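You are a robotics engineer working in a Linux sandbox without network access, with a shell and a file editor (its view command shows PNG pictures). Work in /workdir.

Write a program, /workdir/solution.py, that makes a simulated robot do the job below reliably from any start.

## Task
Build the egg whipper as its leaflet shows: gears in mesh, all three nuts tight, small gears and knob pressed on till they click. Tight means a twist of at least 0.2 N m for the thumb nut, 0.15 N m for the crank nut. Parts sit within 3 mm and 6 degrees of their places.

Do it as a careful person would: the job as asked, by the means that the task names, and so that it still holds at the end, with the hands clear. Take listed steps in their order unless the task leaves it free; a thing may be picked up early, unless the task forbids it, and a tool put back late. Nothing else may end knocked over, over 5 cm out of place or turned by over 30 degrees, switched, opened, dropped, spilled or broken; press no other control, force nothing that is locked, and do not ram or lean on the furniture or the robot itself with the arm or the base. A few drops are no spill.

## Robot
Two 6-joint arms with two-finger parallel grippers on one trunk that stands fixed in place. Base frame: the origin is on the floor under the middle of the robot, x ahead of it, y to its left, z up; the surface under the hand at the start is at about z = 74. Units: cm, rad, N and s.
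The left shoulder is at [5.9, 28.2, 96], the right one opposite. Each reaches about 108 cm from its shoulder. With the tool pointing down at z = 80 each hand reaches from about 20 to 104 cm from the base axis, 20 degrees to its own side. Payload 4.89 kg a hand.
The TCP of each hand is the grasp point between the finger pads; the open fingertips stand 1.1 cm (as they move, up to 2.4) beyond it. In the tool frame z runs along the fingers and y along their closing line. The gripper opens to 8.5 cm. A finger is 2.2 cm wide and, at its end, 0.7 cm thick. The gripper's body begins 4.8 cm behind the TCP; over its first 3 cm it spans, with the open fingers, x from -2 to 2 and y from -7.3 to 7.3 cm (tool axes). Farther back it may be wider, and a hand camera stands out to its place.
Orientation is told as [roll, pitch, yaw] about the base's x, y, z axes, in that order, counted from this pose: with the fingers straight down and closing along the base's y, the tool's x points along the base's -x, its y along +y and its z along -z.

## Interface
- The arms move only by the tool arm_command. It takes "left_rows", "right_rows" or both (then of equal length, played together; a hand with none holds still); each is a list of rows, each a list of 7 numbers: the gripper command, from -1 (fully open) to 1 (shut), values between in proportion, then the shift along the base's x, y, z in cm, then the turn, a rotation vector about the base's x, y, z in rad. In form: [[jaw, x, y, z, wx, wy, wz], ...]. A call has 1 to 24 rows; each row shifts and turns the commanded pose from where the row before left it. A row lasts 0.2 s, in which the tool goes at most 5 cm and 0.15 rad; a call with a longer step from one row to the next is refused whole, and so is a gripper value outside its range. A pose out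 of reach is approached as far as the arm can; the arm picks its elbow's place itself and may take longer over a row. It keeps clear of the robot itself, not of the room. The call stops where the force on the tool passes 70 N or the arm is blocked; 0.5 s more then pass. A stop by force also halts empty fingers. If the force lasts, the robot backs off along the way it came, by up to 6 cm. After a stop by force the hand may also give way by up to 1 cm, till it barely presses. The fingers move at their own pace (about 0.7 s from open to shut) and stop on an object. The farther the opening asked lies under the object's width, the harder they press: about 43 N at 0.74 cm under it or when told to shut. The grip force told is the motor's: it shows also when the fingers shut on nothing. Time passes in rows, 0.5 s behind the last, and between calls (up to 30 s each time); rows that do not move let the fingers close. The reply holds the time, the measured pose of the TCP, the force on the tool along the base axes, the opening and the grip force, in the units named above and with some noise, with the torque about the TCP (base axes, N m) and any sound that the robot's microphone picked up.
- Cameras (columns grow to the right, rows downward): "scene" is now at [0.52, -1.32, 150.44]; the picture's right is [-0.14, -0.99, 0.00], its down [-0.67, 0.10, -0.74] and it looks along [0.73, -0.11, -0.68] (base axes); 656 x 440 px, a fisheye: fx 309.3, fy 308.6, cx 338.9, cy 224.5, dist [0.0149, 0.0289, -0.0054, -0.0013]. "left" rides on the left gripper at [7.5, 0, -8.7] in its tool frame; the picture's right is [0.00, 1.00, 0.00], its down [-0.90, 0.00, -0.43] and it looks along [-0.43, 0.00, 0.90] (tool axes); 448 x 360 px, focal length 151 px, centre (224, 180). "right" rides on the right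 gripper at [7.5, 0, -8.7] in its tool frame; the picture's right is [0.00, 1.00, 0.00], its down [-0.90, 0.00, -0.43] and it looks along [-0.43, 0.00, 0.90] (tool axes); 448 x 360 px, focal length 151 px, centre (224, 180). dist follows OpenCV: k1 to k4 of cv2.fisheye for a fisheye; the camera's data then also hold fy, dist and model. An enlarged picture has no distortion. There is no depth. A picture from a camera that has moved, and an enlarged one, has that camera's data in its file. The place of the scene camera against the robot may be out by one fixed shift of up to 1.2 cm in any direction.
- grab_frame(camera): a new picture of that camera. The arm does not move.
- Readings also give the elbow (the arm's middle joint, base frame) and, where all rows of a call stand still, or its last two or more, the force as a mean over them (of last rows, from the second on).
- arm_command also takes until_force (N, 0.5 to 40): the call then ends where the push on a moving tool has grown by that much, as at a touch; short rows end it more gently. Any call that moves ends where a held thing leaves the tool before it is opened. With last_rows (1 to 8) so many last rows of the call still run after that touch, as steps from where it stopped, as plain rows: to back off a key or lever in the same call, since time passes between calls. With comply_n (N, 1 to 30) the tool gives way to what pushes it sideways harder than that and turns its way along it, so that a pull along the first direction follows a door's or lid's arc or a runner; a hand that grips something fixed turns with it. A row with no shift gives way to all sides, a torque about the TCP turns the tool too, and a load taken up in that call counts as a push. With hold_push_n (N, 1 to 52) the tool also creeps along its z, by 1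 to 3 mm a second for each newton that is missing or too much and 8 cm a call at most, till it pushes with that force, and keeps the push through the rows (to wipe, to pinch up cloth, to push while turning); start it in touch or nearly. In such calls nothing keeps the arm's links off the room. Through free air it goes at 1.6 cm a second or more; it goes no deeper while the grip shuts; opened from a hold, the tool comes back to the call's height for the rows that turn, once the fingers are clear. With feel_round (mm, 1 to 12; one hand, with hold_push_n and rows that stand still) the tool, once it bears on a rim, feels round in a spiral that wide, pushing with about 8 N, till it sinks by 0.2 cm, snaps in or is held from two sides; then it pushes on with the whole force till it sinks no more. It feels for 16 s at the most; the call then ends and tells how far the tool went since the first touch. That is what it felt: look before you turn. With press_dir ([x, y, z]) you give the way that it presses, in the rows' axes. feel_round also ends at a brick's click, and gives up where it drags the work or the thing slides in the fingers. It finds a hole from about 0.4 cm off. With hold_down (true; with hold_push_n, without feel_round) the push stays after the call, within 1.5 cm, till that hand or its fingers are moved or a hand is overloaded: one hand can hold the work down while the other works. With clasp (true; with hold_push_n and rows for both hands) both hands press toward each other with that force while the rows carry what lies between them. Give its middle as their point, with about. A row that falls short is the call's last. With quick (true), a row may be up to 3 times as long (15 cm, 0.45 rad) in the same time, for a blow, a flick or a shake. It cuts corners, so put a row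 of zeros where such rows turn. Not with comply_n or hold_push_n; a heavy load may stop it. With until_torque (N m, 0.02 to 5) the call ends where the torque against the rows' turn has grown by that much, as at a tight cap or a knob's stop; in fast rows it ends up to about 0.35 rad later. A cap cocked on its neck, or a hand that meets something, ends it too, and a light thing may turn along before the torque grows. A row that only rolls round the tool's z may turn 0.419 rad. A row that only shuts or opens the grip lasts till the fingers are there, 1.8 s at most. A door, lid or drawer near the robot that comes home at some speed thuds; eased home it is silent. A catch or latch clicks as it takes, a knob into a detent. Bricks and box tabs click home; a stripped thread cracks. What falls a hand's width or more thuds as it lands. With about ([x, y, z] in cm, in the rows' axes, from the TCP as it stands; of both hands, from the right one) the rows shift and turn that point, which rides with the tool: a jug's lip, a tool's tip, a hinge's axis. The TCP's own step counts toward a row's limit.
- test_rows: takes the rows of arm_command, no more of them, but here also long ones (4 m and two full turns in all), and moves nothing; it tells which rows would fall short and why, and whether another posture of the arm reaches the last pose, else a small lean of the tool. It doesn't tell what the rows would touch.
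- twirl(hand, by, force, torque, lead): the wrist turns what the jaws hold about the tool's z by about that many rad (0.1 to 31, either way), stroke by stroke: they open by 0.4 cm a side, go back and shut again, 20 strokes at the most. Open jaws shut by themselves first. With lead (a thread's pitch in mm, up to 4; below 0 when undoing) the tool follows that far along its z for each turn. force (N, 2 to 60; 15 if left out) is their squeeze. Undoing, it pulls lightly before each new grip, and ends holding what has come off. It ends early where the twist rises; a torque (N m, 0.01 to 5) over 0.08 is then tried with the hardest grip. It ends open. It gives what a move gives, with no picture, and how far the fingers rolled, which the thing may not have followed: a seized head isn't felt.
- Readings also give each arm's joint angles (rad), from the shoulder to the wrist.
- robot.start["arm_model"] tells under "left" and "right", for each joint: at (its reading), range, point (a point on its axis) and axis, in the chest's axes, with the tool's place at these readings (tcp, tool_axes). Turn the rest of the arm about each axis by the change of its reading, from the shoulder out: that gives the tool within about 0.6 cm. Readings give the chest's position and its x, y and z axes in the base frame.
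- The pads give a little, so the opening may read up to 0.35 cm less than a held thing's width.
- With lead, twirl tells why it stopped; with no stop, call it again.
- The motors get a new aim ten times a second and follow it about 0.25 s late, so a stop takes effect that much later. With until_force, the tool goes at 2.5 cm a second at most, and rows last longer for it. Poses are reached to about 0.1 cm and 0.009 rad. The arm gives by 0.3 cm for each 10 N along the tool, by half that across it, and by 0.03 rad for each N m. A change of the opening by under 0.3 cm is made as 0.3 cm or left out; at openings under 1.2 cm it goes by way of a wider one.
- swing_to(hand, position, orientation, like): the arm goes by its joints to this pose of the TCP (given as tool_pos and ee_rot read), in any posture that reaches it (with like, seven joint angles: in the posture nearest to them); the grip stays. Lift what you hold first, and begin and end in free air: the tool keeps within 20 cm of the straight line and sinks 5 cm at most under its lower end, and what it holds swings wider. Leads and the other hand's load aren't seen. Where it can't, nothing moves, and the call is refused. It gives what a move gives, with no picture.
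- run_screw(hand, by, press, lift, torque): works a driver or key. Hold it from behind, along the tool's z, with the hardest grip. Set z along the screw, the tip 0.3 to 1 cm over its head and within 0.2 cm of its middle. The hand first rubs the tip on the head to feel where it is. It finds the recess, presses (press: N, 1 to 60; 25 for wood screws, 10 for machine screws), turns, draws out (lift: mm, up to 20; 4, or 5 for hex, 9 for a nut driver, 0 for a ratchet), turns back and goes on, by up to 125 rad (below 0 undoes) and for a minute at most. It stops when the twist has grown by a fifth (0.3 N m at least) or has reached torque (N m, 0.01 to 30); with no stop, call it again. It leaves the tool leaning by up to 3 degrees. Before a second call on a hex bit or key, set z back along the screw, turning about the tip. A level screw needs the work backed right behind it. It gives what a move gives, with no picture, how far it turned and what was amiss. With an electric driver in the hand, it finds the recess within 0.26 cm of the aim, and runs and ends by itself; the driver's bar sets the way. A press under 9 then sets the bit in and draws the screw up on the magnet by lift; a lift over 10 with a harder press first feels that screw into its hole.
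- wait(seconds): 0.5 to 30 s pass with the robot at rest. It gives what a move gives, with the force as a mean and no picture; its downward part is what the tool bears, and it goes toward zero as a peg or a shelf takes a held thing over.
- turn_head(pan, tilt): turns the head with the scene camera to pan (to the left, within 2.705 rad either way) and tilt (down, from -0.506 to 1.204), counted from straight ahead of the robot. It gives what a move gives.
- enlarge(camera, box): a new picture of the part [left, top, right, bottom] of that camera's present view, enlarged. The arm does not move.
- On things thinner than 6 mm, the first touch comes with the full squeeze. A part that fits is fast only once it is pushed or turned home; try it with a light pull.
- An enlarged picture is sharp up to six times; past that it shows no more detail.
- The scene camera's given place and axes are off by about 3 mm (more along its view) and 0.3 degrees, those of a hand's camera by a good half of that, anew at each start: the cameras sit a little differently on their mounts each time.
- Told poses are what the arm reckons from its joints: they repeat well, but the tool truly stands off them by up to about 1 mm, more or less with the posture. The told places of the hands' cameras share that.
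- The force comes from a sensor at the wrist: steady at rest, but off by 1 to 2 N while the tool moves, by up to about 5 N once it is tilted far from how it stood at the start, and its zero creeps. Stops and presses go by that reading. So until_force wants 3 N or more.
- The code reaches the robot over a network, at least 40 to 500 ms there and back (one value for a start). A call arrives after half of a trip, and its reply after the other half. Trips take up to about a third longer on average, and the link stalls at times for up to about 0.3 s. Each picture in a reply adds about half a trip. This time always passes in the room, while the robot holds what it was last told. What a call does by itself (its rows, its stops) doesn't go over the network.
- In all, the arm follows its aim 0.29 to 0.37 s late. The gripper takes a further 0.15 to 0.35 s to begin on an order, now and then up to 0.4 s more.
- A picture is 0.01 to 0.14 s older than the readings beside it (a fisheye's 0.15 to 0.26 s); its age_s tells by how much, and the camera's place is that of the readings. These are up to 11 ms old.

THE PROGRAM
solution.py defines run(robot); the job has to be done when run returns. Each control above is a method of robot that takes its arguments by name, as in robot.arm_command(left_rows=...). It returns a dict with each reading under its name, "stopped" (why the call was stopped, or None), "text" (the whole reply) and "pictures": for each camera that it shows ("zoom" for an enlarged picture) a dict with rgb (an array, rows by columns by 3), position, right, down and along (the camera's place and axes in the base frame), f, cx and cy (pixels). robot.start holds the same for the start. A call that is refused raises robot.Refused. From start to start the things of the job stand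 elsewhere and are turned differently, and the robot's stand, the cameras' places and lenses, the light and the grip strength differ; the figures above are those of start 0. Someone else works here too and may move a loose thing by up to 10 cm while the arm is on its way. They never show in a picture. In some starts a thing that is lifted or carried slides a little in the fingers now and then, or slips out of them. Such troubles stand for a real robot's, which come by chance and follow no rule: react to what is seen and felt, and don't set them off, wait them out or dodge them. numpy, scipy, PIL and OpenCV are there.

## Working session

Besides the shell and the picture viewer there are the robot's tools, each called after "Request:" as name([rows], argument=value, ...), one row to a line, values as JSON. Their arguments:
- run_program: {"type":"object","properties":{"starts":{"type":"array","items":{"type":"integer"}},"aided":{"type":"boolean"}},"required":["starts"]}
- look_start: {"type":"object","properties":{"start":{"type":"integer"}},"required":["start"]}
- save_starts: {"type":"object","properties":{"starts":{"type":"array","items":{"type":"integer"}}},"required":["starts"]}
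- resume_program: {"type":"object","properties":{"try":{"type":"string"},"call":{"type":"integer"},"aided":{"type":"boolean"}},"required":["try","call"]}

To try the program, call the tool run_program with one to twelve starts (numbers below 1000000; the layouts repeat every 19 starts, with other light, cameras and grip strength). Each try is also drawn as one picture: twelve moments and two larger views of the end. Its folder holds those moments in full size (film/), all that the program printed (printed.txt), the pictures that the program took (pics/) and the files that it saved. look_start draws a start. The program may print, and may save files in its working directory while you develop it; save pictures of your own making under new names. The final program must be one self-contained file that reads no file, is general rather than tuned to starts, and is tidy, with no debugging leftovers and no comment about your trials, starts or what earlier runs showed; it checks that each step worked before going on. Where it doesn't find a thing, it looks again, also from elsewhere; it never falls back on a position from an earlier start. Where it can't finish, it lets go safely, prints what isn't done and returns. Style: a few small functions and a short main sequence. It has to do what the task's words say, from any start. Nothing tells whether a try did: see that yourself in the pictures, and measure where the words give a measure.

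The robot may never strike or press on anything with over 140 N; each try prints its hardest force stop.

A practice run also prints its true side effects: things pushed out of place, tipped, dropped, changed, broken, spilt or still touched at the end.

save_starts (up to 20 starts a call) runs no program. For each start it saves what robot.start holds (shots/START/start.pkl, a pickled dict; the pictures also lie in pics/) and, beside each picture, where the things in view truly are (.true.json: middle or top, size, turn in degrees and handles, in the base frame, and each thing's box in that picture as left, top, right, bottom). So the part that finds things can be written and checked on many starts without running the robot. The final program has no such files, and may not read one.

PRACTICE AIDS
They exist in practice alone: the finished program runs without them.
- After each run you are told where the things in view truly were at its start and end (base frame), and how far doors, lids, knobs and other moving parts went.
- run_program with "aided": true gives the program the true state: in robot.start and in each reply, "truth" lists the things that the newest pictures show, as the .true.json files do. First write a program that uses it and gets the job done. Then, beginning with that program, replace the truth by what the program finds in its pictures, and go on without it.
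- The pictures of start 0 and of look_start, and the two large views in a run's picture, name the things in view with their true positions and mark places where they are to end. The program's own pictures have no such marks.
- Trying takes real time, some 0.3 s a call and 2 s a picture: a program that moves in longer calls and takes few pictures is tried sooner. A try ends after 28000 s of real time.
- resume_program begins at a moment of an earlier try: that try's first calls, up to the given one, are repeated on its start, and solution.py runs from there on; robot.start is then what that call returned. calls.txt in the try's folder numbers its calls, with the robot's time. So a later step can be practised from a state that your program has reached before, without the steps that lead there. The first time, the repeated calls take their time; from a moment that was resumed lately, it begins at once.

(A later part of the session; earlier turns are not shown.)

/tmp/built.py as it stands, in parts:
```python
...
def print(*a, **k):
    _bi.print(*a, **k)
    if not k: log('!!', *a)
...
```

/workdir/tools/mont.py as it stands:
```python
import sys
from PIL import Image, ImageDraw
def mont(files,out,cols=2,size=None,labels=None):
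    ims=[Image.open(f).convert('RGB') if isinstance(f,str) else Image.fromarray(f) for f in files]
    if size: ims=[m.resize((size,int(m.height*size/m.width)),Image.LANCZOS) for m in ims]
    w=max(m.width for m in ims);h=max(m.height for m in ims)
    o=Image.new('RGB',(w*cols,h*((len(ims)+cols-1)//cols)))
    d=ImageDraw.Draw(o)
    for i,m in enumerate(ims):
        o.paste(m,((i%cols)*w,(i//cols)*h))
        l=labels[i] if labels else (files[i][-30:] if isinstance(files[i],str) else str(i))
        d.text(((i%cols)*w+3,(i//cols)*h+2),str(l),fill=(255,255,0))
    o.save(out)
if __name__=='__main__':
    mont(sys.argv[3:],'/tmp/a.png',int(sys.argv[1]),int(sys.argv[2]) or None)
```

```bash
cd /workdir; cat src/55* src/60*
```

```text
# ---------------------------------------------------------------- finding things

def overview(bench):
    """The whole table from the head's camera, with both arms out of the way."""
    for arm in bench.arms:
        bench.park(arm)
    bench.robot.turn_head(pan=0, tilt=0.8)
    boxes = [[u - 72, v - 72, u + 72, v + 72] for u in (338, 225, 455) for v in (275, 175)]
    pictures = [bench.robot.enlarge(camera="scene", box=box)["pictures"]["zoom"] for box in boxes]
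    return View(mosaic(pictures), mount=bench.head_mount)


def survey(view, area):
    """Everything that this view shows on the table."""
    things = []
    for kind in SEARCH_ORDER:
        margin = {RACK: [[0, 0], [0, -12]], EGG_TRAY: [[0, -12], [0, 0]]}.get(kind, 0)
        for frame in likely(view, kind, area + margin)[:1]:
            things.append(Thing(kind, frame))
            view.cover(kind.blocks[kind is RACK:], frame)
    return things


def likely(view, kind, area, count=6):
    return [frame for score, frame in candidates(view, kind, area, count) if score > LEAST_SCORE.get(kind, 0.3)]


def square(centre, half):
    return centre[:2] + array([[-half], [half]])


def table_views(bench):
    """Views that cover the table, each with the area that it is good for: the head's first, then the hands'."""
    yield overview(bench), bench.area
    for place in grid((86, 62, 38), (14, -12, 40, -38), [TABLE]):
        arm = bench.arms[int(place[1] < 0)]
        with suppress(NoWay):
            bench.go_over(arm, arm.unrolled(pose(place + 26 * UP) @ DOWN), place[None])
            yield arm.look(place, 20), square(place, 19).clip(*bench.area)


def sightings(bench, kind):
    """Things that may be of this kind: those that are known, then those that a new search turns up."""
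    yield from bench.all(kind)
    for view, area in table_views(bench):
        for thing in bench.things:
            if thing.mounted or thing.kind.grip:
                view.cover(thing.kind.blocks, thing.pose)
        for frame in likely(view, bench.looks(kind), area)[:2]:
            bench.things.append(Thing(bench.looks(kind), frame))
            yield bench.things[-1]


def find(bench, kind, examine):
    """The first thing of this kind that stands up to a close look, and what that look gave."""
    for thing in sightings(bench, kind):
        result = examine(thing)
        if result:
            return thing, result
        bench.things.remove(thing)
    raise Trouble(f"the {kind.name} cannot be found")


def calibrate(bench, arm, base):
    """Learn how the hand's camera truly sits, from views of the base at several turns of the wrist."""
    middle, views = base.pose[:3, 3] + 5 * UP, []
    for yaw in (-2.2, -0.7, 0.8, 2.3):
        bench.travel(arm, arm.unrolled(shift(*middle[:2], TABLE + 24) @ DOWN) @ spin(yaw))
        views.append(arm.look(middle, 13))
    found = likely(views[0], BASE, square(middle, 4))
    if not found:
        return False
    frame, _ = refine(views, BASE, found[0], (0.5, 0.5, 0.2, 0.003, 0.003, 0.05), [])

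    def mount(x):
        return pose(CAMERA + x[6:9], x[9:]) @ pose(-CAMERA)

    def where(x, view):
        return view.tool @ inv(view.tool @ mount(x)) @ nudged(frame, x[:6])

    edges = [visible(view, BASE.edges, frame, [(BASE.blocks, frame)]) for view in views]
    frame[2, 3] = TABLE
    spread = array([0.5, 0.5, 0.01, 0.002, 0.002, 0.05, 0.3, 0.3, 0.3, 0.006, 0.006, 0.006])
    x = fit(views, edges, where, np.zeros(12), spread, window=0.4)
    if min(borne_out(view, rows, where(x, view)) for view, rows in zip(views, edges)) < 0.6:
        return False
    arm.mount, base.pose = mount(x), nudged(frame, x[:6])
    return True


def take_stock(bench):
    """Find the parts, and set all three cameras right by the base."""
    def examine(base):
        seen = base.pose
        return all(calibrate(bench, arm, base) for arm in bench.arms) and list((base.pose - seen)[:2, 3])

    view = overview(bench)
    bench.area = table_extent(view)
    bench.things = survey(view, bench.area)
    base, error = find(bench, BASE, examine)
    base.mounted = True
    if norm(error) < 2.5:
        bench.head_mount = shift(*error)
        for thing in bench.things:
            thing.pose = thing.pose if thing is base else bench.head_mount @ thing.pose


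def resting_spread(kind):
    return array([0.2, 0.2, 0.1 + 8 * kind.lean, 0.004 + kind.lean, 0.004 + kind.lean, 0.08])


def guesses(bench, arm, thing, reach):
    """How a loose thing may lie within reach of where it is expected: as it was left, or in any of its rests."""
    kind = bench.looks(thing.kind)
    wide = arm.look(thing.middle, kind.span + reach + 1)
    for twin in bench.all(kind) + bench.all(kind, mounted=True):
        if twin is not thing:
            wide.cover(kind.blocks, twin.pose)
    found = [[(score - 0.01 * norm((frame - thing.pose)[:2, 3]), frame)
              for score, frame in candidates(wide, kind, square(thing.middle, reach + 1), 3, [rest])] for rest in kind.rests]
    found = [max(some, key=lambda one: one[0]) for some in found if some]
    frames = [frame for score, frame in found if score >= max(score for score, _ in found) - 0.3]
    return [Thing(kind, frame) for frame in frames] + [Thing(kind, thing.pose, handled=True)] * (thing.handled and reach < 5)


def measure_loose(bench, view, guess, skip):
    """Fits to the view as (how much they explain, support, pose); what lies on its side may point either way."""
    kind, frames, spread = guess.kind, [guess.pose], resting_spread(guess.kind)
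    if abs(guess.pose[2, 2]) < 0.7:
        frames += [] if guess.handled else [pose(guess.middle) @ spin(pi) @ pose(-guess.middle) @ guess.pose]
        spread = spread * [3, 3, 1, 1, 1, 3]
    for frame in frames:
        frame, support = refine([view], kind, frame, spread, bench.hiding(guess, skip))
        edges = visible(view, kind.edges, frame, [(kind.blocks, frame)])
        shown = view.outline(placed(frame, edges))[2].sum()
        bonus = 0.1 * guess.handled + 0.12 * (frame[2, 2] > 0.7)
        yield shown * (2 * support - 1 + edge_score(view, edges, frame[None], 0.05)[0] + bonus), support, frame


def inspect(bench, arm, thing, tool):
    """Look down on a loose thing and measure it. Returns the view, or None if the thing is not about there."""
    bench.go_over(arm, tool, thing.outline, thing)
    below, fits = thing.middle, []
    for reach in (3.0, 12.0):
        for guess in guesses(bench, arm, thing, reach):
            if norm(guess.middle - below) > 4:
                below = guess.middle
                bench.go_over(arm, pose(below - thing.middle) @ tool, guess.outline, thing)
            view = arm.look(guess.middle, guess.kind.span + 0.7)
            fits += [(merit, frame, view) for merit, support, frame in measure_loose(bench, view, guess, thing) if support > 0.6]
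        if fits:
            _, thing.pose, view = max(fits, key=lambda one: one[0])
            thing.kind = UPRIGHT[thing.kind.name] if thing.pose[2, 2] > 0.7 else bench.looks(thing.kind)
            return view


def bare_places(bench, radius):
    """Places on the table with room for a thing of this radius, the roomiest first."""
    view = overview(bench)
    xs, ys = np.arange(30, 90, 0.5), np.arange(-50, 50, 0.5)
    places = grid(xs, ys, [TABLE])
    light = tint(view.rgb)[..., 0]
    smooth = abs(cv2.GaussianBlur(light, (0, 0), 1.5) - cv2.GaussianBlur(light, (0, 0), 5)) < 0.05
    bare = sample(view.likeness("bare") * smooth, view.project(places)) > 0.2
    for blocks, frame in bench.bodies(places, 0):
        bare &= distance(moved(inv(frame), places + 0.5 * UP), [one[:5] + [-99, 99] for one in blocks]) > 0.5
    room = 0.5 * cv2.distanceTransform(np.pad(bare.reshape(len(xs), -1), 1).astype("u1"), cv2.DIST_L2, 5)[1:-1, 1:-1].ravel()
    rated = [(rate, pose(place)) for rate, place in zip(room[room > radius + 1], places[room > radius + 1])]
    return [frame for _, frame in distinct(rated, 16, 6.0)] if rated else []
# ---------------------------------------------------------------- picking up and putting down

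ANY_TURN = spin(np.arange(24) * pi / 12)
SLIDES = [(0.5, 0.1, 0.7, 0.01, 0.03, 0.03), (0.3, 0.4, 0.4, 0.15, 0.05, 0.01), (0.6, 0.3, 0.8, 0.05, 0.25, 0.1)]


def grasps(kind, frame):
    """The poses of the tool that would grip a thing that lies at this pose, one list for each slant."""
    grip = kind.grip
    point = moved(frame, array([grip.point]))[0]
    below = min(grip.below, point[2] - TABLE - 0.15)
    if frame[2, 2] < -0.7:
        frames = pose(point) @ spin(np.arctan2(frame[1, 0], frame[0, 0]) + array(grip.yaws))
    elif frame[2, 2] < 0.7:
        frames = pose(point) @ spin(np.arctan2(frame[1, 2], frame[0, 2]) + array(ACROSS))
    elif kind.period > pi:
        frames = frame @ pose(grip.point) @ spin(grip.yaws)
    else:
        frames = frame @ spin(grip.yaws) @ pose(grip.point, (grip.lean, 0, 0))
    for pitch, most in itertools.product(grip.pitches, grip.asides):
        sine = np.sin(pitch)
        aside = most * np.clip(3.1 * sine, -1, 1)
        depth = (below - 1.1 * abs(sine) + aside * sine) / np.cos(pitch)
        if depth > 0:
            yield frames @ pose(turn=(0, pitch, 0)) @ DOWN @ shift(aside, 0, depth - fingertip(grip.width))


def awkwardness(bench, arm, tools, opening, skip=None):
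    """How tight each pose of the tool is for the arm; infinite where it cannot be taken."""
    able = arm.reaches(tools) & arm.reaches(shift(z=6) @ tools) & (tools[:, 2, 2] < -0.45)
    costs, tools = np.full(len(tools), np.inf), tools[able]
    if able.any():
        gaps = bench.gaps(arm, tools, opening, skip)
        tight = np.where(gaps.min(-1) > -0.1, np.log1p(np.exp(-gaps / 0.8).sum(-1)), np.inf)
        costs[able] = tight + 0.03 * arm.roll(tools) ** 2 + 2.5 * abs(1 + tools[:, 2, 2]) ** 0.5
    return costs


def plan_grasp(bench, thing, seats, arms, upright=False, as_if=None):
    """The cost, arm and grasp that suit best both where the thing lies (or is taken to) and where it goes."""
    kind, frame, plans = (as_if or thing).kind, (as_if or thing).pose, []
    for arm, tools in itertools.product(arms, grasps(kind, frame)):
        costs = awkwardness(bench, arm, tools, kind.grip.width + 1.3, thing) + 0.04 * abs(tools[:, 1, 3] - arm.shoulder[1])
        costs += 0.1 * norm((tools - arm.aim)[:, :3, :3], axis=(1, 2))
        for tried in bench.tried:
            costs += (norm((tools - tried)[:, :3, 3], axis=1) < 1.5) * (tools[:, :3, 1] @ tried[:3, 1]) ** 4
        for i in np.argsort(costs)[:2]:
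            there = seats @ inv(frame) @ tools[i]
            if np.isfinite(costs[i]) and not (upright and there[0, 2, 2] > -0.998):
                plans.append((costs[i] + awkwardness(bench, arm, there, kind.grip.width + 0.8, thing).min(), arm, tools[i]))
    return min((plan for plan in plans if np.isfinite(plan[0])), key=lambda plan: plan[0], default=None)


def best_seat(bench, arm, seats):
    """Of the seats, the one that the arm can best bring its load to."""
    tools = seats @ inv(arm.hold)
    costs = awkwardness(bench, arm, tools, arm.opening + 0.8) + 0.2 * norm((tools - arm.aim)[:, :3, :3], axis=(1, 2))
    if not np.isfinite(costs.min()):
        raise Trouble(f"the {arm.load.kind.name} cannot be brought there as it is held")
    return seats[costs.argmin()]


def feel_down(arm, depth, beyond=0.0, force=5.0, step=0.3):
    """Go down by the depth and beyond, until something is touched; returns whether the depth was reached.

    A touch that comes early may be a mere jump of the force reading, so it has to come twice.
    """
    goal = arm.aim[2, 3] - depth
    for _ in range(2):
        if not arm.lift(goal - beyond - arm.aim[2, 3], step, until_force=force)["stopped"] or arm.tool[2, 3] < goal + 0.25:
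            return True
    return False


def check_hold(arm, spread=(0.02, 0.02, 0.02, 0.005, 0.01, 0.005)):
    """Measure how the load sits in the fingers; it may have slid, rocked or swung."""
    thing, kind = arm.load, arm.load.kind
    if not arm.holds():
        raise Trouble(f"the {kind.name} is not in the fingers")
    thing.pose = arm.tool @ arm.hold
    view = arm.look(thing.middle, kind.span + 1.0)
    before = arm.tool @ arm.hold
    frame, support = refine([view], kind, before, spread, [], np.maximum(spread, (0.15, 0.1, 0.15, 0, 0, 0)), arm.tool)
    for slide in SLIDES:
        if support < 0.8:
            slid = refine([view], kind, before, slide, [], axes=arm.tool)
            frame, support = slid if slid[1] > support + 0.14 else (frame, support)
    if support < 0.45:
        raise Trouble(f"the {kind.name} has shifted in the fingers")
    thing.pose, arm.hold = frame, inv(arm.tool) @ frame


def pick(bench, arm, thing, tool, views):
    """Take the thing up with the tool at this pose, after one more view of it from just above."""
    kind, grip = thing.kind, thing.kind.grip
    rise = kind.height - grip.point[2] if thing.pose[2, 2] > 0.7 else grip.width / 2
    hold, above = inv(tool) @ thing.pose, min(rise, 2.0) + grip.below + 0.8
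    arm.jaw = 1 - 2 * min(grip.width + 1.4, WIDE_OPEN) / WIDE_OPEN
    bench.tried.append(tool)
    bench.travel(arm, shift(z=above + 1) @ tool)
    near = [arm.look(thing.middle, kind.span + 0.7)]
    frame, support = refine(views + near, kind, thing.pose, resting_spread(kind) / len(views + near), bench.hiding(thing))
    if support < 0.75 and views:
        alone = refine(near, kind, thing.pose, resting_spread(kind), bench.hiding(thing))
        frame, support = alone if alone[1] > support + 0.1 else (frame, support)
    if support < 0.45:
        raise Trouble(f"the {kind.name} has moved")
    thing.pose = frame
    arm.move(shift(z=above) @ frame @ inv(hold))
    if not feel_down(arm, above, step=0.4):
        arm.lift(above)
        raise Trouble(f"the fingers met something beside the {kind.name}")
    arm.open_to(0)
    arm.load, arm.hold, arm.source = thing, inv(arm.tool) @ thing.pose, thing.pose
    check_hold(arm, (0.04, 0.15, 0.06, 0.015, 0.01, 0.03))
    arm.lift(3.0, 0.7)


def let_go(arm):
    """Open the fingers and draw them off."""
    thing = arm.load
    thing.pose, thing.handled = arm.tool @ arm.hold, True
    arm.open_to(thing.kind.grip.width + 1.0)
    arm.load = None
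    arm.lift(3.0)
    return thing


def set_down(bench, arm, places):
    """Stand or lay the load on the table at one of these poses."""
    check_hold(arm)
    place = best_seat(bench, arm, places)
    bench.travel(arm, shift(z=2.0) @ place @ inv(arm.hold))
    check_hold(arm)
    arm.move(shift(z=1.5) @ place @ inv(arm.hold))
    feel_down(arm, 1.5, 1.5, step=0.2)
    let_go(arm).settle()


def look_over(bench, thing, seats, upright):
    """Inspect the thing with the arm that is likely to take it; returns that arm and its view, or None."""
    plan = plan_grasp(bench, thing, seats, bench.arms, upright) or plan_grasp(bench, thing, thing.pose[None], bench.arms)
    nearest = sorted(bench.arms, key=lambda arm: norm(thing.middle - arm.shoulder))
    plain = [(arm, arm.unrolled(pose(thing.middle, (0, -0.3, 0)) @ DOWN)) for arm in nearest]
    for arm, tool in ([plan[1:]] if plan else []) + plain:
        arm.jaw = 1 - 2 * min(thing.kind.grip.width + 1.4, WIDE_OPEN) / WIDE_OPEN
        with suppress(NoWay):
            view = inspect(bench, arm, thing, tool)
            return view and (arm, view)


def handier_places(bench, thing, seats, upright):
    """Poses on the table to which the thing can be brought, and from which it gets on better.

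    What lies upside down goes on its side next, and what lies on its side is stood up. Where that
    cannot be done from here, the thing is first moved as it lies.
    """
    def passable(goals, kind=thing.kind, frame=thing.pose, upright=False):
        return plan_grasp(bench, thing, goals, bench.arms, upright, Thing(kind, frame))

    turns, stands = ANY_TURN[::2], thing.pose[2, 2] > 0.7
    as_it_lies = turns if stands else turns @ pose(-thing.middle * [1, 1, 0] - TABLE * UP) @ thing.pose
    places = bare_places(bench, max(thing.kind.radius, 0 if stands else thing.kind.height / 2) + 2.0)
    places.sort(key=lambda place: norm(place[:2, 3] - (thing.middle + seats[0, :3, 3])[:2] / 2))
    places = (place for place in places if passable(place @ as_it_lies) and passable(seats, UPRIGHT[thing.kind.name], place, upright))
    places = array(list(itertools.islice(places, 4))).reshape(-1, 1, 4, 4)
    if thing.pose[2, 2] < -0.7:
        turns = (turns[:, None] @ next(rest for rest in thing.kind.rests if abs(rest[2, 2]) < 0.7) @ turns).reshape(-1, 4, 4)
    if stands or not len(places) or passable((places @ turns).reshape(-1, 4, 4)):
        return (places @ turns).reshape(-1, 4, 4)
    return array([frame for place in places for frame in place @ as_it_lies if passable(place @ turns, frame=frame)])


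def fetch(bench, kind, seats, upright):
    """Get a thing of this kind into a hand that can take it to one of the seats; returns that arm."""
    def plan_for(goals, upright=False):
        return plan_grasp(bench, thing, goals, [viewer], upright) or plan_grasp(bench, thing, goals, bench.arms, upright)

    for _ in range(6):
        thing, (viewer, view) = find(bench, kind, lambda thing: look_over(bench, thing, seats, upright))
        direct = thing.kind is kind and plan_for(seats, upright)
        places = [] if direct else handier_places(bench, thing, seats, upright)
        plan = direct or len(places) and plan_for(places)
        if not plan:
            break
        _, arm, tool = plan
        pick(bench, arm, thing, tool, [view] if arm is viewer else [])
        if direct:
            return arm
        set_down(bench, arm, places)
    raise Trouble(f"the {kind.name} cannot be gripped where it lies")


def free_hands(bench):
    """After trouble: note where anything has fallen, and put down what is still held."""
    for arm in sorted(bench.arms, key=lambda arm: bool(arm.load)):
        arm.read(bench.robot.wait(seconds=0.5))
        arm.aim, thing = arm.tool, arm.load
        if thing and not arm.holds():
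            let_go(arm).settle()
            thing.handled = False
            bench.dropped.add(thing.kind.name)
        elif thing and norm(arm.tool @ arm.hold - arm.source) < 1.0:
            let_go(arm)
        elif thing:
            places = array(bare_places(bench, thing.kind.radius + 2.0)).reshape(-1, 1, 4, 4)
            stands = (arm.tool @ arm.hold)[2, 2] > 0.7 and len(places)
            set_down(bench, arm, (places @ ANY_TURN[::3]).reshape(-1, 4, 4) if stands else arm.source[None])
```

```bash
cd /workdir; cat src/70*; cat tools/dev.py
```

```text
# ---------------------------------------------------------------- mounting a part

def remeasure(bench, view, part, spread, above=-1.0):
    """Measure a mounted part anew; a plate takes the whole assembly along. Returns whether it showed well."""
    frame, support = refine([view], part.kind, part.pose, spread, bench.hiding(part), above=above)
    if support > 0.5:
        shift_part(bench, part, frame)
    return support > 0.5


def shift_part(bench, part, frame):
    change = frame @ inv(part.pose)
    for thing in bench.things:
        if thing is part or thing.mounted and part.kind in PLATES:
            thing.pose = change @ thing.pose


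def measure_assembly(bench, arm):
    """Measure where the whipper stands, by its topmost plate; returns whether it was about where it had been."""
    plate = next(thing for kind in PLATES for thing in bench.all(kind, mounted=True))
    kind, spread = plate.kind, (0.5, 0.5, 0.03, 0.002, 0.002, 0.06)
    if remeasure(bench, arm.look(plate.middle, kind.span), plate, spread):
        return True
    view = arm.look(plate.middle, kind.span + 12)
    for _, frame in candidates(view, kind, square(plate.pose[:3, 3], 12), 1, [shift(z=plate.pose[2, 3] - TABLE)]):
        shift_part(bench, plate, shift(*frame[:2, 3], plate.pose[2, 3]) @ spin(yaw_of(frame)))
    return False


def sight(bench, arm, step, host):
    """Measure the assembly and then the host, from above the place where the load is to go."""
    for _ in range(3):
        seat = best_seat(bench, arm, step.seats(host))
        bench.go_over(arm, shift(z=step.entry) @ seat @ inv(arm.hold), moved(host.pose, step.marks))
        if measure_assembly(bench, arm):
            break
    else:
        raise Trouble("the whipper is not where it was")
    if host.kind is CRANK:
        turn_to_fit(arm.look(host.pose[:3, 3], CRANK.radius + 0.5), host, CRANK.edges, 0.3)
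    points = moved(host.pose, step.marks)
    view = arm.look(points.mean(0), norm(points - points.mean(0), axis=1).max() + 1.2)
    spread = (0.25, 0.25, 0.03, 0.002, 0.002, 0.03 if host.kind is CRANK else 0.002)
    if not remeasure(bench, view, host, spread, step.marks[:, 2].min() - 2.5) and host.kind not in PLATES:
        raise Trouble(f"the {host.kind.name} does not show well")
    if step.kind is CRANK:
        turn_to_fit(view, host, SQUARE_END, 0.04)


def turn_to_fit(view, thing, edges, blur):
    """Turn a thing about its own axis to where the edges fit the view best."""
    poses = thing.pose @ spin(np.arange(720) * pi / 360)
    thing.pose = poses[edge_score(view, edges, poses, blur).argmax()]


def meshed(bench, arm, seat):
    """The seat, turned so that a gear in the hand meets the gaps of its neighbour."""
    mates = bench.all(SMALL_GEAR, mounted=True)
    if arm.load.kind not in (SMALL_GEAR, LARGE_GEAR) or not mates:
        return seat
    mate, tooth = min(mates, key=lambda gear: norm((gear.pose - seat)[:2, 3])), arm.load.kind.period
    remeasure(bench, arm.look(mate.middle, 3), mate, (0.1, 0.1, 0.03, 0.002, 0.002, 0.27))
    bearing = np.arctan2(*(seat - mate.pose)[1::-1, 3])
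    wanted = bearing + pi + tooth * (0.5 - (yaw_of(mate.pose) - bearing) / mate.kind.period)
    return seat @ spin(wrap(wanted - yaw_of(seat), tooth))


def line_up(arm, goal):
    """Bring the load to the goal by what the camera sees of it, in the smallest steps that the arm can make."""
    for attempt in range(5):
        check_hold(arm)
        turn = turn_of(goal @ inv(arm.load.pose))
        turn = 0.009 * np.round(turn / 0.009) * (abs(turn) > 0.005 + 0.002 * attempt)
        target = nudged(arm.aim, np.r_[0, 0, 0, turn])
        way = (goal - target @ arm.hold)[:3, 3]
        way = 0.1 * np.round(way / 0.1) * (abs(way) > array([0.055, 0.055, 0.2]) + 0.005 * attempt)
        if not (way.any() or turn.any()):
            return
        arm.move(pose(way) @ target, 1.0)


def lower_into(arm, seat, step):
    """Lower the load into its seat; where it catches, push gently, then feel round. Returns whether it got there."""
    def height():
        return (arm.tool @ arm.hold - seat)[2, 3] - step.proud

    feel_down(arm, height(), 0.6, 6.0)
    for rows, feeling in ((14, {}), (2, {"feel_round": 3}), (2, {"feel_round": 3})):
        if height() > 0.3 and arm.holds():
            arm.follow([arm.aim] * rows, hold_push_n=8, press_dir=[0, 0, -1], **feeling)
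    if not arm.holds():
        raise Trouble(f"the {step.kind.name} has left the fingers")
    if -0.5 < height() < 0.3:
        return True
    arm.lift(step.entry + 1 - step.proud - height(), 0.5)
    return False


def insert(bench, arm, step, host):
    """Put the load into its seat on the host, and keep hold of it."""
    for _ in range(3):
        sight(bench, arm, step, host)
        seat = meshed(bench, arm, best_seat(bench, arm, step.seats(host)))
        above = shift(z=step.entry + 1) @ seat
        check_hold(arm)
        bench.travel(arm, above @ inv(arm.hold))
        line_up(arm, above)
        arm.sounds.clear()
        if lower_into(arm, seat, step):
            return
    raise Trouble(f"the {step.kind.name} does not go in")


def press(bench, arm):
    """Push the load on until it clicks."""
    for force in (30, 38):
        if "snap" not in arm.sounds:
            arm.lift(-1.8, 0.15, until_force=force)
    if "snap" not in arm.sounds:
        raise Trouble(f"the {arm.load.kind.name} does not click")


def screw(arm, twist):
    """Run the nut in the fingers down its thread, and tighten it to the twist."""
    for _ in range(6):
        reply = arm.twirl(31, torque=twist, lead=THREAD_PITCH)
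        if reply["stopped"] and "twist" in reply["stopped"]:
            return
        if reply["stopped"]:
            break
    raise Trouble(f"the {arm.load.kind.name} does not get tight")


def tighten_thumb_nut(bench, arm):
    screw(arm, 0.28)


def tighten_crank_nut(bench, arm):
    """The other hand stands in the crank's way while the nut is tightened; then the crank is turned as in the leaflet."""
    crank, other = bench.all(CRANK, mounted=True)[0], bench.other(arm)
    stop = pose((4.6, 0, 0.5), (0, pi / 3, 0)) @ spin(array(ACROSS)) @ DOWN @ shift(z=-fingertip(0))
    tools = (crank.pose @ ANY_TURN[2:-1, None] @ stop).reshape(-1, 4, 4)
    costs = awkwardness(bench, other, tools, 0) + awkwardness(bench, other, tools @ shift(z=-9), 0)
    costs += 0.1 * abs(tools[:, 1, 3] - 24 * tools[:, 1, 2] - other.shoulder[1])
    if not np.isfinite(costs.min()):
        raise Trouble("the other hand cannot reach the crank")
    tool, other.jaw = tools[costs.argmin()], 1.0
    bench.travel(other, tool @ shift(z=-9))
    other.move(tool, 1.5)
    screw(arm, 0.22)
    other.move(tool @ shift(z=-9), 1.5)
    bench.park(other)
    wanted = yaw_of(bench.all(BASE, mounted=True)[0].pose) + CRANK_BEARING
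    arm.twirl((np.arctan2(*-tool[1::-1, 2]) + 0.35 - wanted - 0.1) % (2 * pi) + 0.1)
    crank.pose = crank.pose @ spin(wanted - yaw_of(crank.pose))


def confirm(bench, arm, thing, step, host):
    """See that the part, let go of, sits where it should; in doubt, measure the assembly and look again from above."""
    spread = (0.2, 0.2, 0.3, 0.03, 0.03 + step.droop / 4, 0.03 + step.droop / 4)
    for in_doubt in (False, True):
        if in_doubt:
            bench.go_over(arm, arm.aim, thing.outline, thing)
            measure_assembly(bench, arm)
        seat = step.seats(host)[0]
        seat = seat if thing.kind in PLATES else seat @ spin(yaw_of(thing.pose) - yaw_of(seat))
        view = arm.look(thing.middle, thing.kind.span + 1)
        frame, support = refine([view], thing.kind, seat @ pose(turn=(0, step.droop, 0)), spread, bench.hiding(thing), axes=seat)
        if support > 0.55 and norm((frame - seat)[:3, 3]) < 0.45:
            thing.pose, thing.mounted = seat, True
            shift_part(bench, thing, shift(*frame[:2, 3], seat[2, 3]) @ spin(yaw_of(frame)))
            return
    raise Trouble(f"the {thing.kind.name} does not sit in its place")


# ---------------------------------------------------------------- the leaflet's steps

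@dataclass
class Step:
    kind: Kind
    host: Kind                   # what it goes on
    place: tuple                 # where it ends, in the host's frame
    entry: float                 # how far above that place it first meets the host
    marks: np.ndarray            # the points of the host that it has to find its way over or into
    proud: float = 0.0           # how far above its place it comes to rest by itself
    finish: object = None        # what takes it the rest of the way
    which: int = 0               # which of the hosts
    droop: float = 0.0           # how far it sags about its y until it is screwed down

    def seats(self, host):
        turns = {DECK: ANY_TURN[:1], BRIDGE: ANY_TURN[:1], CRANK: ANY_TURN[::6]}.get(self.kind, ANY_TURN)
        return host.pose @ shift(*self.place) @ turns


def rim(radius, z, *places):
    return np.vstack([ring(radius, z, *at, count=8)[:, :3] for at in places or [(0, 0)]])


THREAD_PITCH = 1.25              # mm
CRANK_BEARING = 3.4              # on the base: over its foot, and away from the funnel
STEPS = [
    Step(BOWL, BASE, (0, 0, 1.6), 12.8, rim(6, 2.3)),
    Step(DECK, BASE, (0, 0, 9.2), 5.2, rim(0.35, 14.4, *POSTS)),
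    *(Step(BEATER, DECK, (*at, -5.95), 6.5, rim(1.54, 0.5, at)) for at in BEATER_HOLES),
    *(Step(SMALL_GEAR, BEATER, (0, 0, 7.3), 1.2, rim(1.3, 7.4), 0.1, press, which) for which in (0, 1)),
    Step(LARGE_GEAR, DECK, (*SHAFT, 0.5), 2.4, np.r_[rim(0.4, 2.1, SHAFT), rim(0.8, 0.5, FUNNEL_HOLE)]),
    *(Step(SLEEVE, BASE, (*at, 9.7), 4.7, rim(0.35, 14.4, at)) for at in POSTS),
    Step(BRIDGE, BASE, (0, 0, 12.4), 6.4, rim(0.35, 14.4, *POSTS)),
    *(Step(THUMB_NUT, BASE, (*at, 13.2), 1.2, rim(0.35, 14.4, at), 0.77, tighten_thumb_nut) for at in POSTS),
    Step(CRANK, LARGE_GEAR, (0, 0, 7.04), 2.05, rim(0.6, 8.0), droop=0.2),
    Step(CRANK_NUT, LARGE_GEAR, (0, 0, 8.04), 1.05, rim(0.3, 9.1), 0.6, tighten_crank_nut),
    Step(KNOB, CRANK, (*CRANK_PIN, 1.0), 1.45, rim(0.9, 2.45, CRANK_PIN), 0.1, press),
    Step(FUNNEL, BRIDGE, (*FUNNEL_HOLE, -3.5), 4.3, rim(0.85, 0.8, FUNNEL_HOLE)),
    Step(STRAINER, FUNNEL, (0, 0, 5.8), 0.9, rim(2.6, 6.7))]


def mount(bench, step):
    host = bench.all(step.host, mounted=True)[step.which]
    arm = fetch(bench, step.kind, step.seats(host), upright=bool(step.finish))
    insert(bench, arm, step, host)
    if step.finish:
        step.finish(bench, arm)
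    confirm(bench, arm, let_go(arm), step, host)
    bench.tried.clear()


def persist(bench, action, *details):
    """Do the action; after trouble, free the hands and try again. Returns whether it was done."""
    for attempt in range(6):
        try:
            if attempt:
                free_hands(bench)
            action(bench, *details)
            return True
        except (Trouble, bench.robot.Refused) as trouble:
            print(f"Trouble: {trouble}.")
    return False


def withdraw(bench):
    """Let go of whatever is still held, on the table or on what lies below it, and take both arms away."""
    with suppress(Trouble, bench.robot.Refused):
        free_hands(bench)
    for arm in sorted(bench.arms, key=lambda arm: not arm.load):
        with suppress(Trouble, bench.robot.Refused):
            if arm.load:
                feel_down(arm, arm.tool[2, 3] - TABLE)
                let_go(arm)
            bench.park(arm)


def run(robot):
    bench, to_do = Bench(robot), list(STEPS)
    if persist(bench, take_stock):
        while to_do and persist(bench, mount, to_do[0]):
            to_do.pop(0)
    withdraw(bench)
    print(f"Not mounted: {', '.join(step.kind.name for step in to_do)}." if to_do else "The egg whipper is built.")
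# ======== development harness (not part of the final program)
import pickle as _pk, time as _tm, os as _os, sys as _sys
np.set_printoptions(precision=3, suppress=True, linewidth=170)
class _Robot:
    def __init__(s, r): s._r, s.n, s.start, s.Refused = r, 0, r.start, r.Refused
    def __getattr__(s, name):
        f = getattr(s._r, name)
        def call(**k):
            out = f(**k); s.n += 1; s.t = out.get('time') or getattr(s, 't', 0); s.truth = out.get('truth') or getattr(s, 'truth', [])
            print('#%d' % (s.n + _BASECALL[0]), name, out['text'], file=_FULL, flush=True)
            side = 'left' if 'left_rows' in k or k.get('hand') == 'left' else 'right'
            opts = {a: b for a, b in k.items() if not a.endswith('_rows')}
            first = out['text'].split('\n')
            sound = [(a, b if len(str(b)) < 300 else '') for a, b in out.items() if not a.startswith(('left', 'right', 'chest', 'head', 'time', 'text', 'stopped', 'pictures', 'truth'))]
            if name in ('arm_command', 'twirl', 'wait') and ((opts and opts != {'until_force': 5.0}) or out['stopped'] or sound or name != 'arm_command'):
                log('  #%d r%.0f %s %s z=%.2f F=%s M=%s open=%.2f %s %s' % (s.n + _BASECALL[0], _tm.time() - _T0, name[:5], opts, out[side + '_tool_pos'][2], np.round(out[side + '_contact_force'], 1), np.round(out[side + '_moment'], 2), out[side + '_opening'], (out['stopped'] or '').replace('the force on the tool changed by as much as was asked; the commanded pose now lies on the row', 'FORCE').split("'s line")[0][:260], sound or ''))
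            s.last = out
            return out
        return call
_LOG = open('log.txt', 'w'); _FULL = open('full.txt', 'w')
def log(*a): print(*a, file=_LOG, flush=True)
_N = [0]
def _draw(views, kind, frame, edges, tag, bodies=[]):
    for v in views[-1:]:
        im = v.rgb.clip(0, 255).astype('u1').copy(); uv, n, ok = v.outline(placed(frame, visible(v, edges, frame, bodies + [(kind.blocks, frame)])))
        for a in uv[ok]: cv2.circle(im, tuple(int(x) for x in a * 16), 14, (0, 255, 0), -1, cv2.LINE_AA, 4)
        cv2.putText(im, tag, (3, 14), 0, .5, (255, 0, 255), 1); cv2.imwrite('v%03d.jpg' % _N[0], im[..., ::-1])
_refine = refine
def refine(views, kind, frame, spread, bodies, search=None, axes=shift(), above=-1.0):
    F, sup = _refine(views, kind, frame, spread, bodies, search, axes, above); _N[0] += 1; edges = kind.edges[kind.edges[:, 2] > above]
    log('  v%03d fit %s n=%d sup=%.2f at %s d=%s tilt=%s dyaw=%.3f' % (_N[0], kind.name, len(views), sup, F[:3, 3], (F - frame)[:3, 3] @ axes[:3, :3], F[:2, 2], turn_of(F @ inv(frame))[2]))
    _draw(views, kind, F, kind.edges if edges is None else edges, '%d %s %.2f' % (_N[0], kind.name, sup), bodies)
    if _KEEP: _pk.dump(([(v.rgb.clip(0,255).astype('u1'), v.eye, v.axes, v.focal, v.centre, v.tool, v.gripper) for v in views], kind.name, frame, spread, bodies, F), open('f%03d.pkl' % _N[0], 'wb'))
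    return F, sup
_KEEP = True
_KINDS = {k.name: k for k in SEARCH_ORDER}
def save_state(b, name):
    st = dict(things=[(t.kind.name, t.pose, t.mounted) for t in b.things], area=b.area, head=b.head_mount, call=b.robot.n + _BASECALL[0],
              arms=[(a.mount, a.jaw, (a.aim, a.drift), b.things.index(a.load) if a.load else None, a.hold) for a in b.arms])
    _pk.dump(st, open('state_%s.pkl' % name, 'wb')); log('== %s done: call %d t=%s real=%.0f' % (name, st['call'], b.robot.t, _tm.time() - _T0))
_BASECALL = [0]; _T0 = _tm.time()
def load_state(b, path):
    st = _pk.load(open(path, 'rb')); b.things = [Thing(_KINDS[n], p, m) for n, p, m in st['things']]; b.area = st['area']; b.head_mount = st['head']; _BASECALL[0] = st['call']
    for a, (m, j, aim, l, h) in zip(b.arms, st['arms']): a.mount, a.jaw, (a.aim, a.drift), a.load, a.hold = m, j, aim, None if l is None else b.things[l], h

_TRUE = {'base': 'whipper base', 'bowl': 'whipper bowl', 'deck': 'gear deck', 'bridge': 'bridge plate', 'sleeve': 'spacer sleeve', 'crank': 'crank arm', 'strainer': 'yolk strainer', 'knob': 'crank knob'}
def _base(b): return [t for t in b.things if t.kind is BASE][0]
def tru(b, word):
    for t in b.robot.truth:
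        w = moved(inv(_base(b).pose), array([t['centre']]))[0]
        if t['name'] == _TRUE.get(word, word) and norm(w[:2]) < 13: log('   TRUE', t['name'], 'W', w, 'yaw', t['yaw'], 'tilt', t.get('tilt'), t.get('foot_top_z'))
def snap(b, name, point=None, half=40):
    """scene camera close-up"""
    p = b.robot.grab_frame(camera='scene')['pictures']['scene'] if not hasattr(b, '_cam') else b._cam; b._cam = p
    q = array([p['right'], p['down'], p['along']]) @ ((_base(b).pose[:3, 3] + 10 * UP if point is None else point) - p['position'])
    r = np.hypot(*q[:2]); u = array([p['cx'], p['cy']]) + p['f'] * np.arctan2(r, q[2]) * q[:2] / r
    z = b.robot.enlarge(camera='scene', box=[int(x) for x in (*(u - half), *(u + half))])['pictures']['zoom']
    cv2.imwrite(name + '.jpg', z['rgb'][..., ::-1])
import traceback as _tb, builtins as _bi
cv2.setNumThreads(1)
def print(*a, **k):
    _bi.print(*a, **k)
    if not k: log('!!', *a)
_ALL_STEPS = list(STEPS); _RESUME = None; _STOP = 99
_mount, _take_stock, _run, _pick, _lower_into, _line_up, _set_down, _overview = mount, take_stock, run, pick, lower_into, line_up, set_down, overview
def mount(b, step):
    i = [s is step for s in _ALL_STEPS].index(True)
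    if i >= _STOP: raise SystemExit
    log('-- step', i, step.kind.name, 'call', b.robot.n + _BASECALL[0])
    _mount(b, step); tru(b, step.kind.name)
    if step.kind is THUMB_NUT: tru(b, 'base'); tru(b, 'bridge')
    save_state(b, 's%02d' % i)
def take_stock(b):
    if _RESUME: load_state(b, _RESUME); return
    _take_stock(b); log('stock', ' '.join('%s(%.0f,%.0f)' % (t.kind.name, *t.pose[:2, 3]) for t in b.things), 'head', b.head_mount[:2, 3]); save_state(b, 'cal')
def pick(b, arm, thing, tool, v):
    log('  pick', arm.side, thing.kind.name, thing.pose[:3, 3], 'tilt %.0f' % np.degrees(np.arccos(-tool[2, 2]))); _pick(b, arm, thing, tool, v); log('  held open=%.2f' % arm.opening)
def lower_into(arm, seat, step):
    log('  lined', (arm.load.pose - seat)[:2, 3], turn_of(arm.load.pose @ inv(seat)) * 1000); ok = _lower_into(arm, seat, step)
    log('  left', (arm.tool @ arm.hold - seat)[:3, 3], ok); return ok
def set_down(b, arm, places):
    t = arm.load; _set_down(b, arm, places); log('  set down at', t.pose[:3, 3], 'axis', t.pose[:3, 2])
def overview(b):
    v = _overview(b); _N[0] += 1; cv2.imwrite('v%03d.jpg' % _N[0], v.rgb.clip(0, 255).astype('u1')[..., ::-1]); log('  v%03d overview' % _N[0]); return v
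def run(robot):
    try: _run(_Robot(robot))
    except SystemExit: pass
    except Exception: log(_tb.format_exc()); _bi.print(_tb.format_exc()[-400:])
    log('END cpu %.0f real %.0f' % (_tm.process_time(), _tm.time() - _T0))
def resume(run, state):
    """state: 'cal' or 'sNN'"""
    global _RESUME, STEPS
    _RESUME = '/workdir/runs/%s/state_%s.pkl' % (run, state); STEPS = _ALL_STEPS[0 if state == 'cal' else int(state[1:]) + 1:]
```

```bash
cd /workdir; cp -r src /tmp/src_ctx8; cat tools/load.py tools/vv.py; head -40 runs/025_start50/log.txt | cut -c1-200; ls runs/025_start50 | head -30
```

```text
"""exec the src files into a namespace for offline tests"""
import glob,sys,pickle,json,time
sys.path.insert(0,'/workdir/tools')
from mont import mont
for _f in sorted(glob.glob('/workdir/src/[0-9]*.py')):
    exec(compile(open(_f).read(),_f,'exec'),globals())
np.set_printoptions(precision=3,suppress=True,linewidth=160)
def saved(s): return pickle.load(open(glob.glob(f'/workdir/runs/00[67]_start{19+s}/sv.pkl')[0],'rb'))
NAMES={'whipper base':'base','whipper bowl':'bowl','gear deck':'deck','bridge plate':'bridge','spacer sleeve':'sleeve','crank arm':'crank','yolk strainer':'strainer','crank knob':'knob'}
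def truth(s):
    T={}
    for f in glob.glob(f'/workdir/shots/{s}/pics/*.true.json'):
        for t in json.load(open(f))['things']: T[t['name'],tuple(t['centre'])]=dict(t,name=NAMES.get(t['name'],t['name']))
    return list(T.values())
def draw(v,E,im=None,z=1,col=(0,255,0)):
    if im is None: im=cv2.resize(v.rgb.clip(0,255).astype('u1'),None,fx=z,fy=z,interpolation=cv2.INTER_CUBIC)
    uv,n,ok=v.outline(E)
    for a in uv[ok]: cv2.circle(im,tuple(int(x) for x in ((a+.5)*z-.5)*16),16,col,-1,cv2.LINE_AA,4)
    return im
KINDS={k.name:k for k in SEARCH_ORDER}
def fitfile(run,n):
    vs,name,frame,spread,bodies,F=pickle.load(open(glob.glob(f'/workdir/runs/{run:03d}_*')[0]+f'/f{n:03d}.pkl','rb')); out=[]
    for rgb,eye,axes,focal,centre,tool,gr in vs:
        v=View.__new__(View); v.rgb=rgb.astype('f4'); v.eye,v.axes,v.focal,v.centre,v.tool,v.gripper=eye,axes,focal,centre,tool,gr; v.open=np.ones(rgb.shape[:2],'f4'); v.cache={}; out.append(v)
    return out,KINDS[name],frame,spread,bodies,F
def radial(v,F,z,r0,r1,a0=0,a1=2*pi,x=0,y=0,n=360,m=120):
    a=np.linspace(a0,a1,n); r=np.linspace(r0,r1,m)
    P=np.stack([x+r[:,None]*np.cos(a),y+r[:,None]*np.sin(a),z+0*r[:,None]*a],-1)
    return sample(v.rgb,v.project(moved(F,P.reshape(-1,3))).reshape(m,n,2)).clip(0,255).astype('u1')
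def refit(run,n,spread=None,search=None,z=1,axes=shift()):
    vs,k,fr,sp,b,F=fitfile(run,n); G,sup=refine(vs,k,fr,sp if spread is None else spread,b,search,axes)
    print(run,n,k.name,'sup %.2f'%sup,G[:3,3],'vs old',(G-F)[:3,3],G[:2,2])
    return draw(vs[-1],placed(G,visible(vs[-1],k.edges,G,b+[(k.blocks,G)])),z=z)
def ff(run,s,n):
    vs,name,frame,spread,bodies,F=pickle.load(open(f'/workdir/runs/{run:03d}_start{s}/f{n:03d}.pkl','rb'))[:6]; out=[]
    for rgb,eye,axes,focal,centre,tool,gr in vs:
        v=View.__new__(View); v.rgb=rgb.astype('f4'); v.eye,v.axes,v.focal,v.centre,v.tool,v.gripper=eye,axes,focal,centre,tool,gr; v.open=np.ones(rgb.shape[:2],'f4'); v.cache={}; out.append(v)
    return out,KINDS[name],frame,spread,bodies,F
def viewfile(f):
    v=View.__new__(View); rgb,v.eye,v.axes,v.focal,v.centre,v.tool,v.gripper=pickle.load(open(f,'rb')); v.rgb=rgb.astype('f4'); v.open=np.ones(rgb.shape[:2],'f4'); v.cache={}; return v
def sheet(ims,cols=4,size=(448,360)):
    ims=[cv2.resize(i,size) for i in ims]
    while len(ims)%cols: ims.append(0*ims[0])
    cv2.imwrite('/tmp/vv.png',np.vstack([np.hstack(ims[i:i+cols]) for i in range(0,len(ims),cols)])[...,::-1])
"""vv.py RUN start/n start/n ... -> /tmp/vv.png montage of overlay pics"""
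import sys,cv2,glob,numpy as np
def path(a):
    s,n=a.split('/'); return f'/workdir/runs/{int(sys.argv[1]):03d}_start{s}/'+(f'v{int(n):03d}.jpg' if n.isdigit() else n+'.jpg')
ims=[cv2.imread(path(a)) for a in sys.argv[2:]]
W,H=(336,270) if len(ims)>6 else (448,360)
def fit(im):
    s=min(W/im.shape[1],H/im.shape[0]); im=cv2.resize(im,None,fx=s,fy=s,interpolation=cv2.INTER_AREA); o=np.zeros((H,W,3),'u1'); o[:im.shape[0],:im.shape[1]]=im[:H,:W]; return o
ims=[fit(i) for i in ims]; c=min(4 if len(ims)>6 else 3,len(ims))
while len(ims)%c: ims.append(ims[0]*0)
cv2.imwrite('/tmp/vv.png',np.vstack([np.hstack(ims[i:i+c]) for i in range(0,len(ims),c)]))
  v001 overview
  v002 fit base n=4 sup=0.45 at [48.625 -9.075 73.874] d=[-0.01   0.173 -0.126] tilt=[ 0.001 -0.   ] dyaw=-0.001
  v003 overview
  v004 fit base n=4 sup=0.88 at [48.613 -9.046 73.996] d=[ 0.006  0.02  -0.004] tilt=[-0.001 -0.002] dyaw=0.000
  v005 fit base n=4 sup=0.49 at [48.599 -9.071 73.866] d=[-0.033  0.193 -0.134] tilt=[ 0.001 -0.001] dyaw=-0.002
  v006 fit base n=4 sup=0.90 at [48.616 -9.039 74.008] d=[0.034 0.007 0.008] tilt=[-0.001 -0.002] dyaw=-0.003
  v007 fit base n=4 sup=0.50 at [48.625 -9.065 73.86 ] d=[-0.007  0.165 -0.14 ] tilt=[ 0. -0.] dyaw=-0.005
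!! Trouble: the base cannot be found.
  #147 r332 wait {'seconds': 0.5} z=102.96 F=[ 0.2 -0.6  0.2] M=[0.07 0.04 0.  ] open=8.52  
  #148 r333 wait {'seconds': 0.5} z=102.96 F=[-0.2 -0.8  0.3] M=[ 0.11 -0.01  0.  ] open=8.52  
  v008 overview
  v009 fit base n=4 sup=0.91 at [48.613 -9.046 73.995] d=[ 0.02   0.017 -0.005] tilt=[-0.    -0.002] dyaw=0.000
  v010 overview
  v011 fit base n=4 sup=0.48 at [48.613 -9.035 73.858] d=[-0.028  0.213 -0.142] tilt=[ 0.    -0.002] dyaw=-0.004
  v012 fit base n=4 sup=0.85 at [48.627 -9.034 74.004] d=[0.033 0.006 0.004] tilt=[-0.001 -0.001] dyaw=0.003
  v013 fit base n=4 sup=0.50 at [48.62  -9.091 73.857] d=[-0.041  0.154 -0.143] tilt=[0.001 0.   ] dyaw=-0.004
  v014 fit base n=4 sup=0.88 at [48.609 -9.042 74.001] d=[0.04  0.024 0.001] tilt=[ 0.    -0.002] dyaw=0.001
!! Trouble: the base cannot be found.
  #294 r702 wait {'seconds': 0.5} z=103.00 F=[-0.1 -0.6 -0.2] M=[ 0.09 -0.01  0.  ] open=8.52  
  #295 r703 wait {'seconds': 0.5} z=103.00 F=[-0.1 -0.6  0.1] M=[ 0.09 -0.03  0.01] open=8.52  
  v015 overview
  v016 fit base n=4 sup=0.50 at [48.605 -9.057 73.853] d=[-0.076  0.214 -0.147] tilt=[ 0.001 -0.001] dyaw=-0.007
  v017 overview
  v018 fit base n=4 sup=0.88 at [48.622 -9.045 74.025] d=[0.051 0.001 0.025] tilt=[-0.    -0.001] dyaw=0.002
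  v019 fit base n=4 sup=0.49 at [48.607 -9.091 73.841] d=[-0.059  0.167 -0.159] tilt=[ 0. -0.] dyaw=-0.007
  v020 fit base n=4 sup=0.87 at [48.621 -9.064 74.013] d=[ 0.041 -0.012  0.013] tilt=[-0.001 -0.001] dyaw=0.006
  v021 fit base n=4 sup=0.49 at [48.645 -9.024 73.855] d=[-0.015  0.224 -0.145] tilt=[ 0.    -0.002] dyaw=-0.008
!! Trouble: the base cannot be found.
  #441 r1013 wait {'seconds': 0.5} z=102.92 F=[ 0.  -0.8 -0.2] M=[ 0.12 -0.04  0.  ] open=8.52  
  #442 r1014 wait {'seconds': 0.5} z=102.92 F=[-0.1 -0.6  0. ] M=[ 0.09 -0.06  0.  ] open=8.52  
  v022 overview
  v023 fit base n=4 sup=0.85 at [48.617 -9.045 73.999] d=[ 0.053  0.032 -0.001] tilt=[ 0.001 -0.001] dyaw=0.002
  v024 overview
  v025 fit base n=4 sup=0.47 at [48.6   -9.088 73.867] d=[-0.075  0.135 -0.133] tilt=[-0. -0.] dyaw=-0.006
  v026 fit base n=4 sup=0.89 at [48.615 -9.05  73.992] d=[ 0.04   0.012 -0.008] tilt=[ 0.    -0.002] dyaw=0.003
  v027 fit base n=4 sup=0.47 at [48.627 -9.067 73.874] d=[ 0.023  0.213 -0.126] tilt=[ 0.    -0.001] dyaw=-0.005
  v028 fit base n=4 sup=0.89 at [48.611 -9.036 74.018] d=[ 0.036 -0.007  0.018] tilt=[-0.001 -0.001] dyaw=0.002
!! Trouble: the base cannot be found.
  #588 r1271 wait {'seconds': 0.5} z=102.97 F=[ 0.  -1.1  0.4] M=[ 0.19 -0.05  0.  ] open=8.52  
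  #589 r1272 wait {'seconds': 0.5} z=102.97 F=[-0.2 -1.2  0.3] M=[ 0.21 -0.07  0.  ] open=8.52  
calls.txt
f002.pkl
f004.pkl
f005.pkl
f006.pkl
f007.pkl
f009.pkl
f011.pkl
f012.pkl
f013.pkl
f014.pkl
f016.pkl
f018.pkl
f019.pkl
f020.pkl
f021.pkl
f023.pkl
f025.pkl
f026.pkl
f027.pkl
f028.pkl
f030.pkl
f032.pkl
f033.pkl
f034.pkl
f035.pkl
f037.pkl
f039.pkl
f040.pkl
f041.pkl
```

```bash
cd /workdir; ls runs/025_start50/pics | head -24; python3 - <<'E'
import cv2,glob,numpy as np
fs=sorted(glob.glob('runs/025_start50/pics/*zoom*.png'))[6:14]
print(fs)
ims=[cv2.resize(cv2.imread(f),(336,270)) for f in fs]
cv2.imwrite('/tmp/vv.png',np.vstack([np.hstack(ims[:4]),np.hstack(ims[4:8])]))
E
```

```text
000_left.json
000_left.png
000_right.json
000_right.png
000_scene.json
000_scene.png
005_zoom.json
005_zoom.png
006_zoom.json
006_zoom.png
007_zoom.json
007_zoom.png
008_zoom.json
008_zoom.png
009_zoom.json
009_zoom.png
010_zoom.json
010_zoom.png
014_zoom.json
014_zoom.png
016_zoom.json
016_zoom.png
019_zoom.json
019_zoom.png
['runs/025_start50/pics/014_zoom.png', 'runs/025_start50/pics/016_zoom.png', 'runs/025_start50/pics/019_zoom.png', 'runs/025_start50/pics/021_zoom.png', 'runs/025_start50/pics/027_zoom.png', 'runs/025_start50/pics/029_zoom.png', 'runs/025_start50/pics/032_zoom.png', 'runs/025_start50/pics/034_zoom.png']
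```

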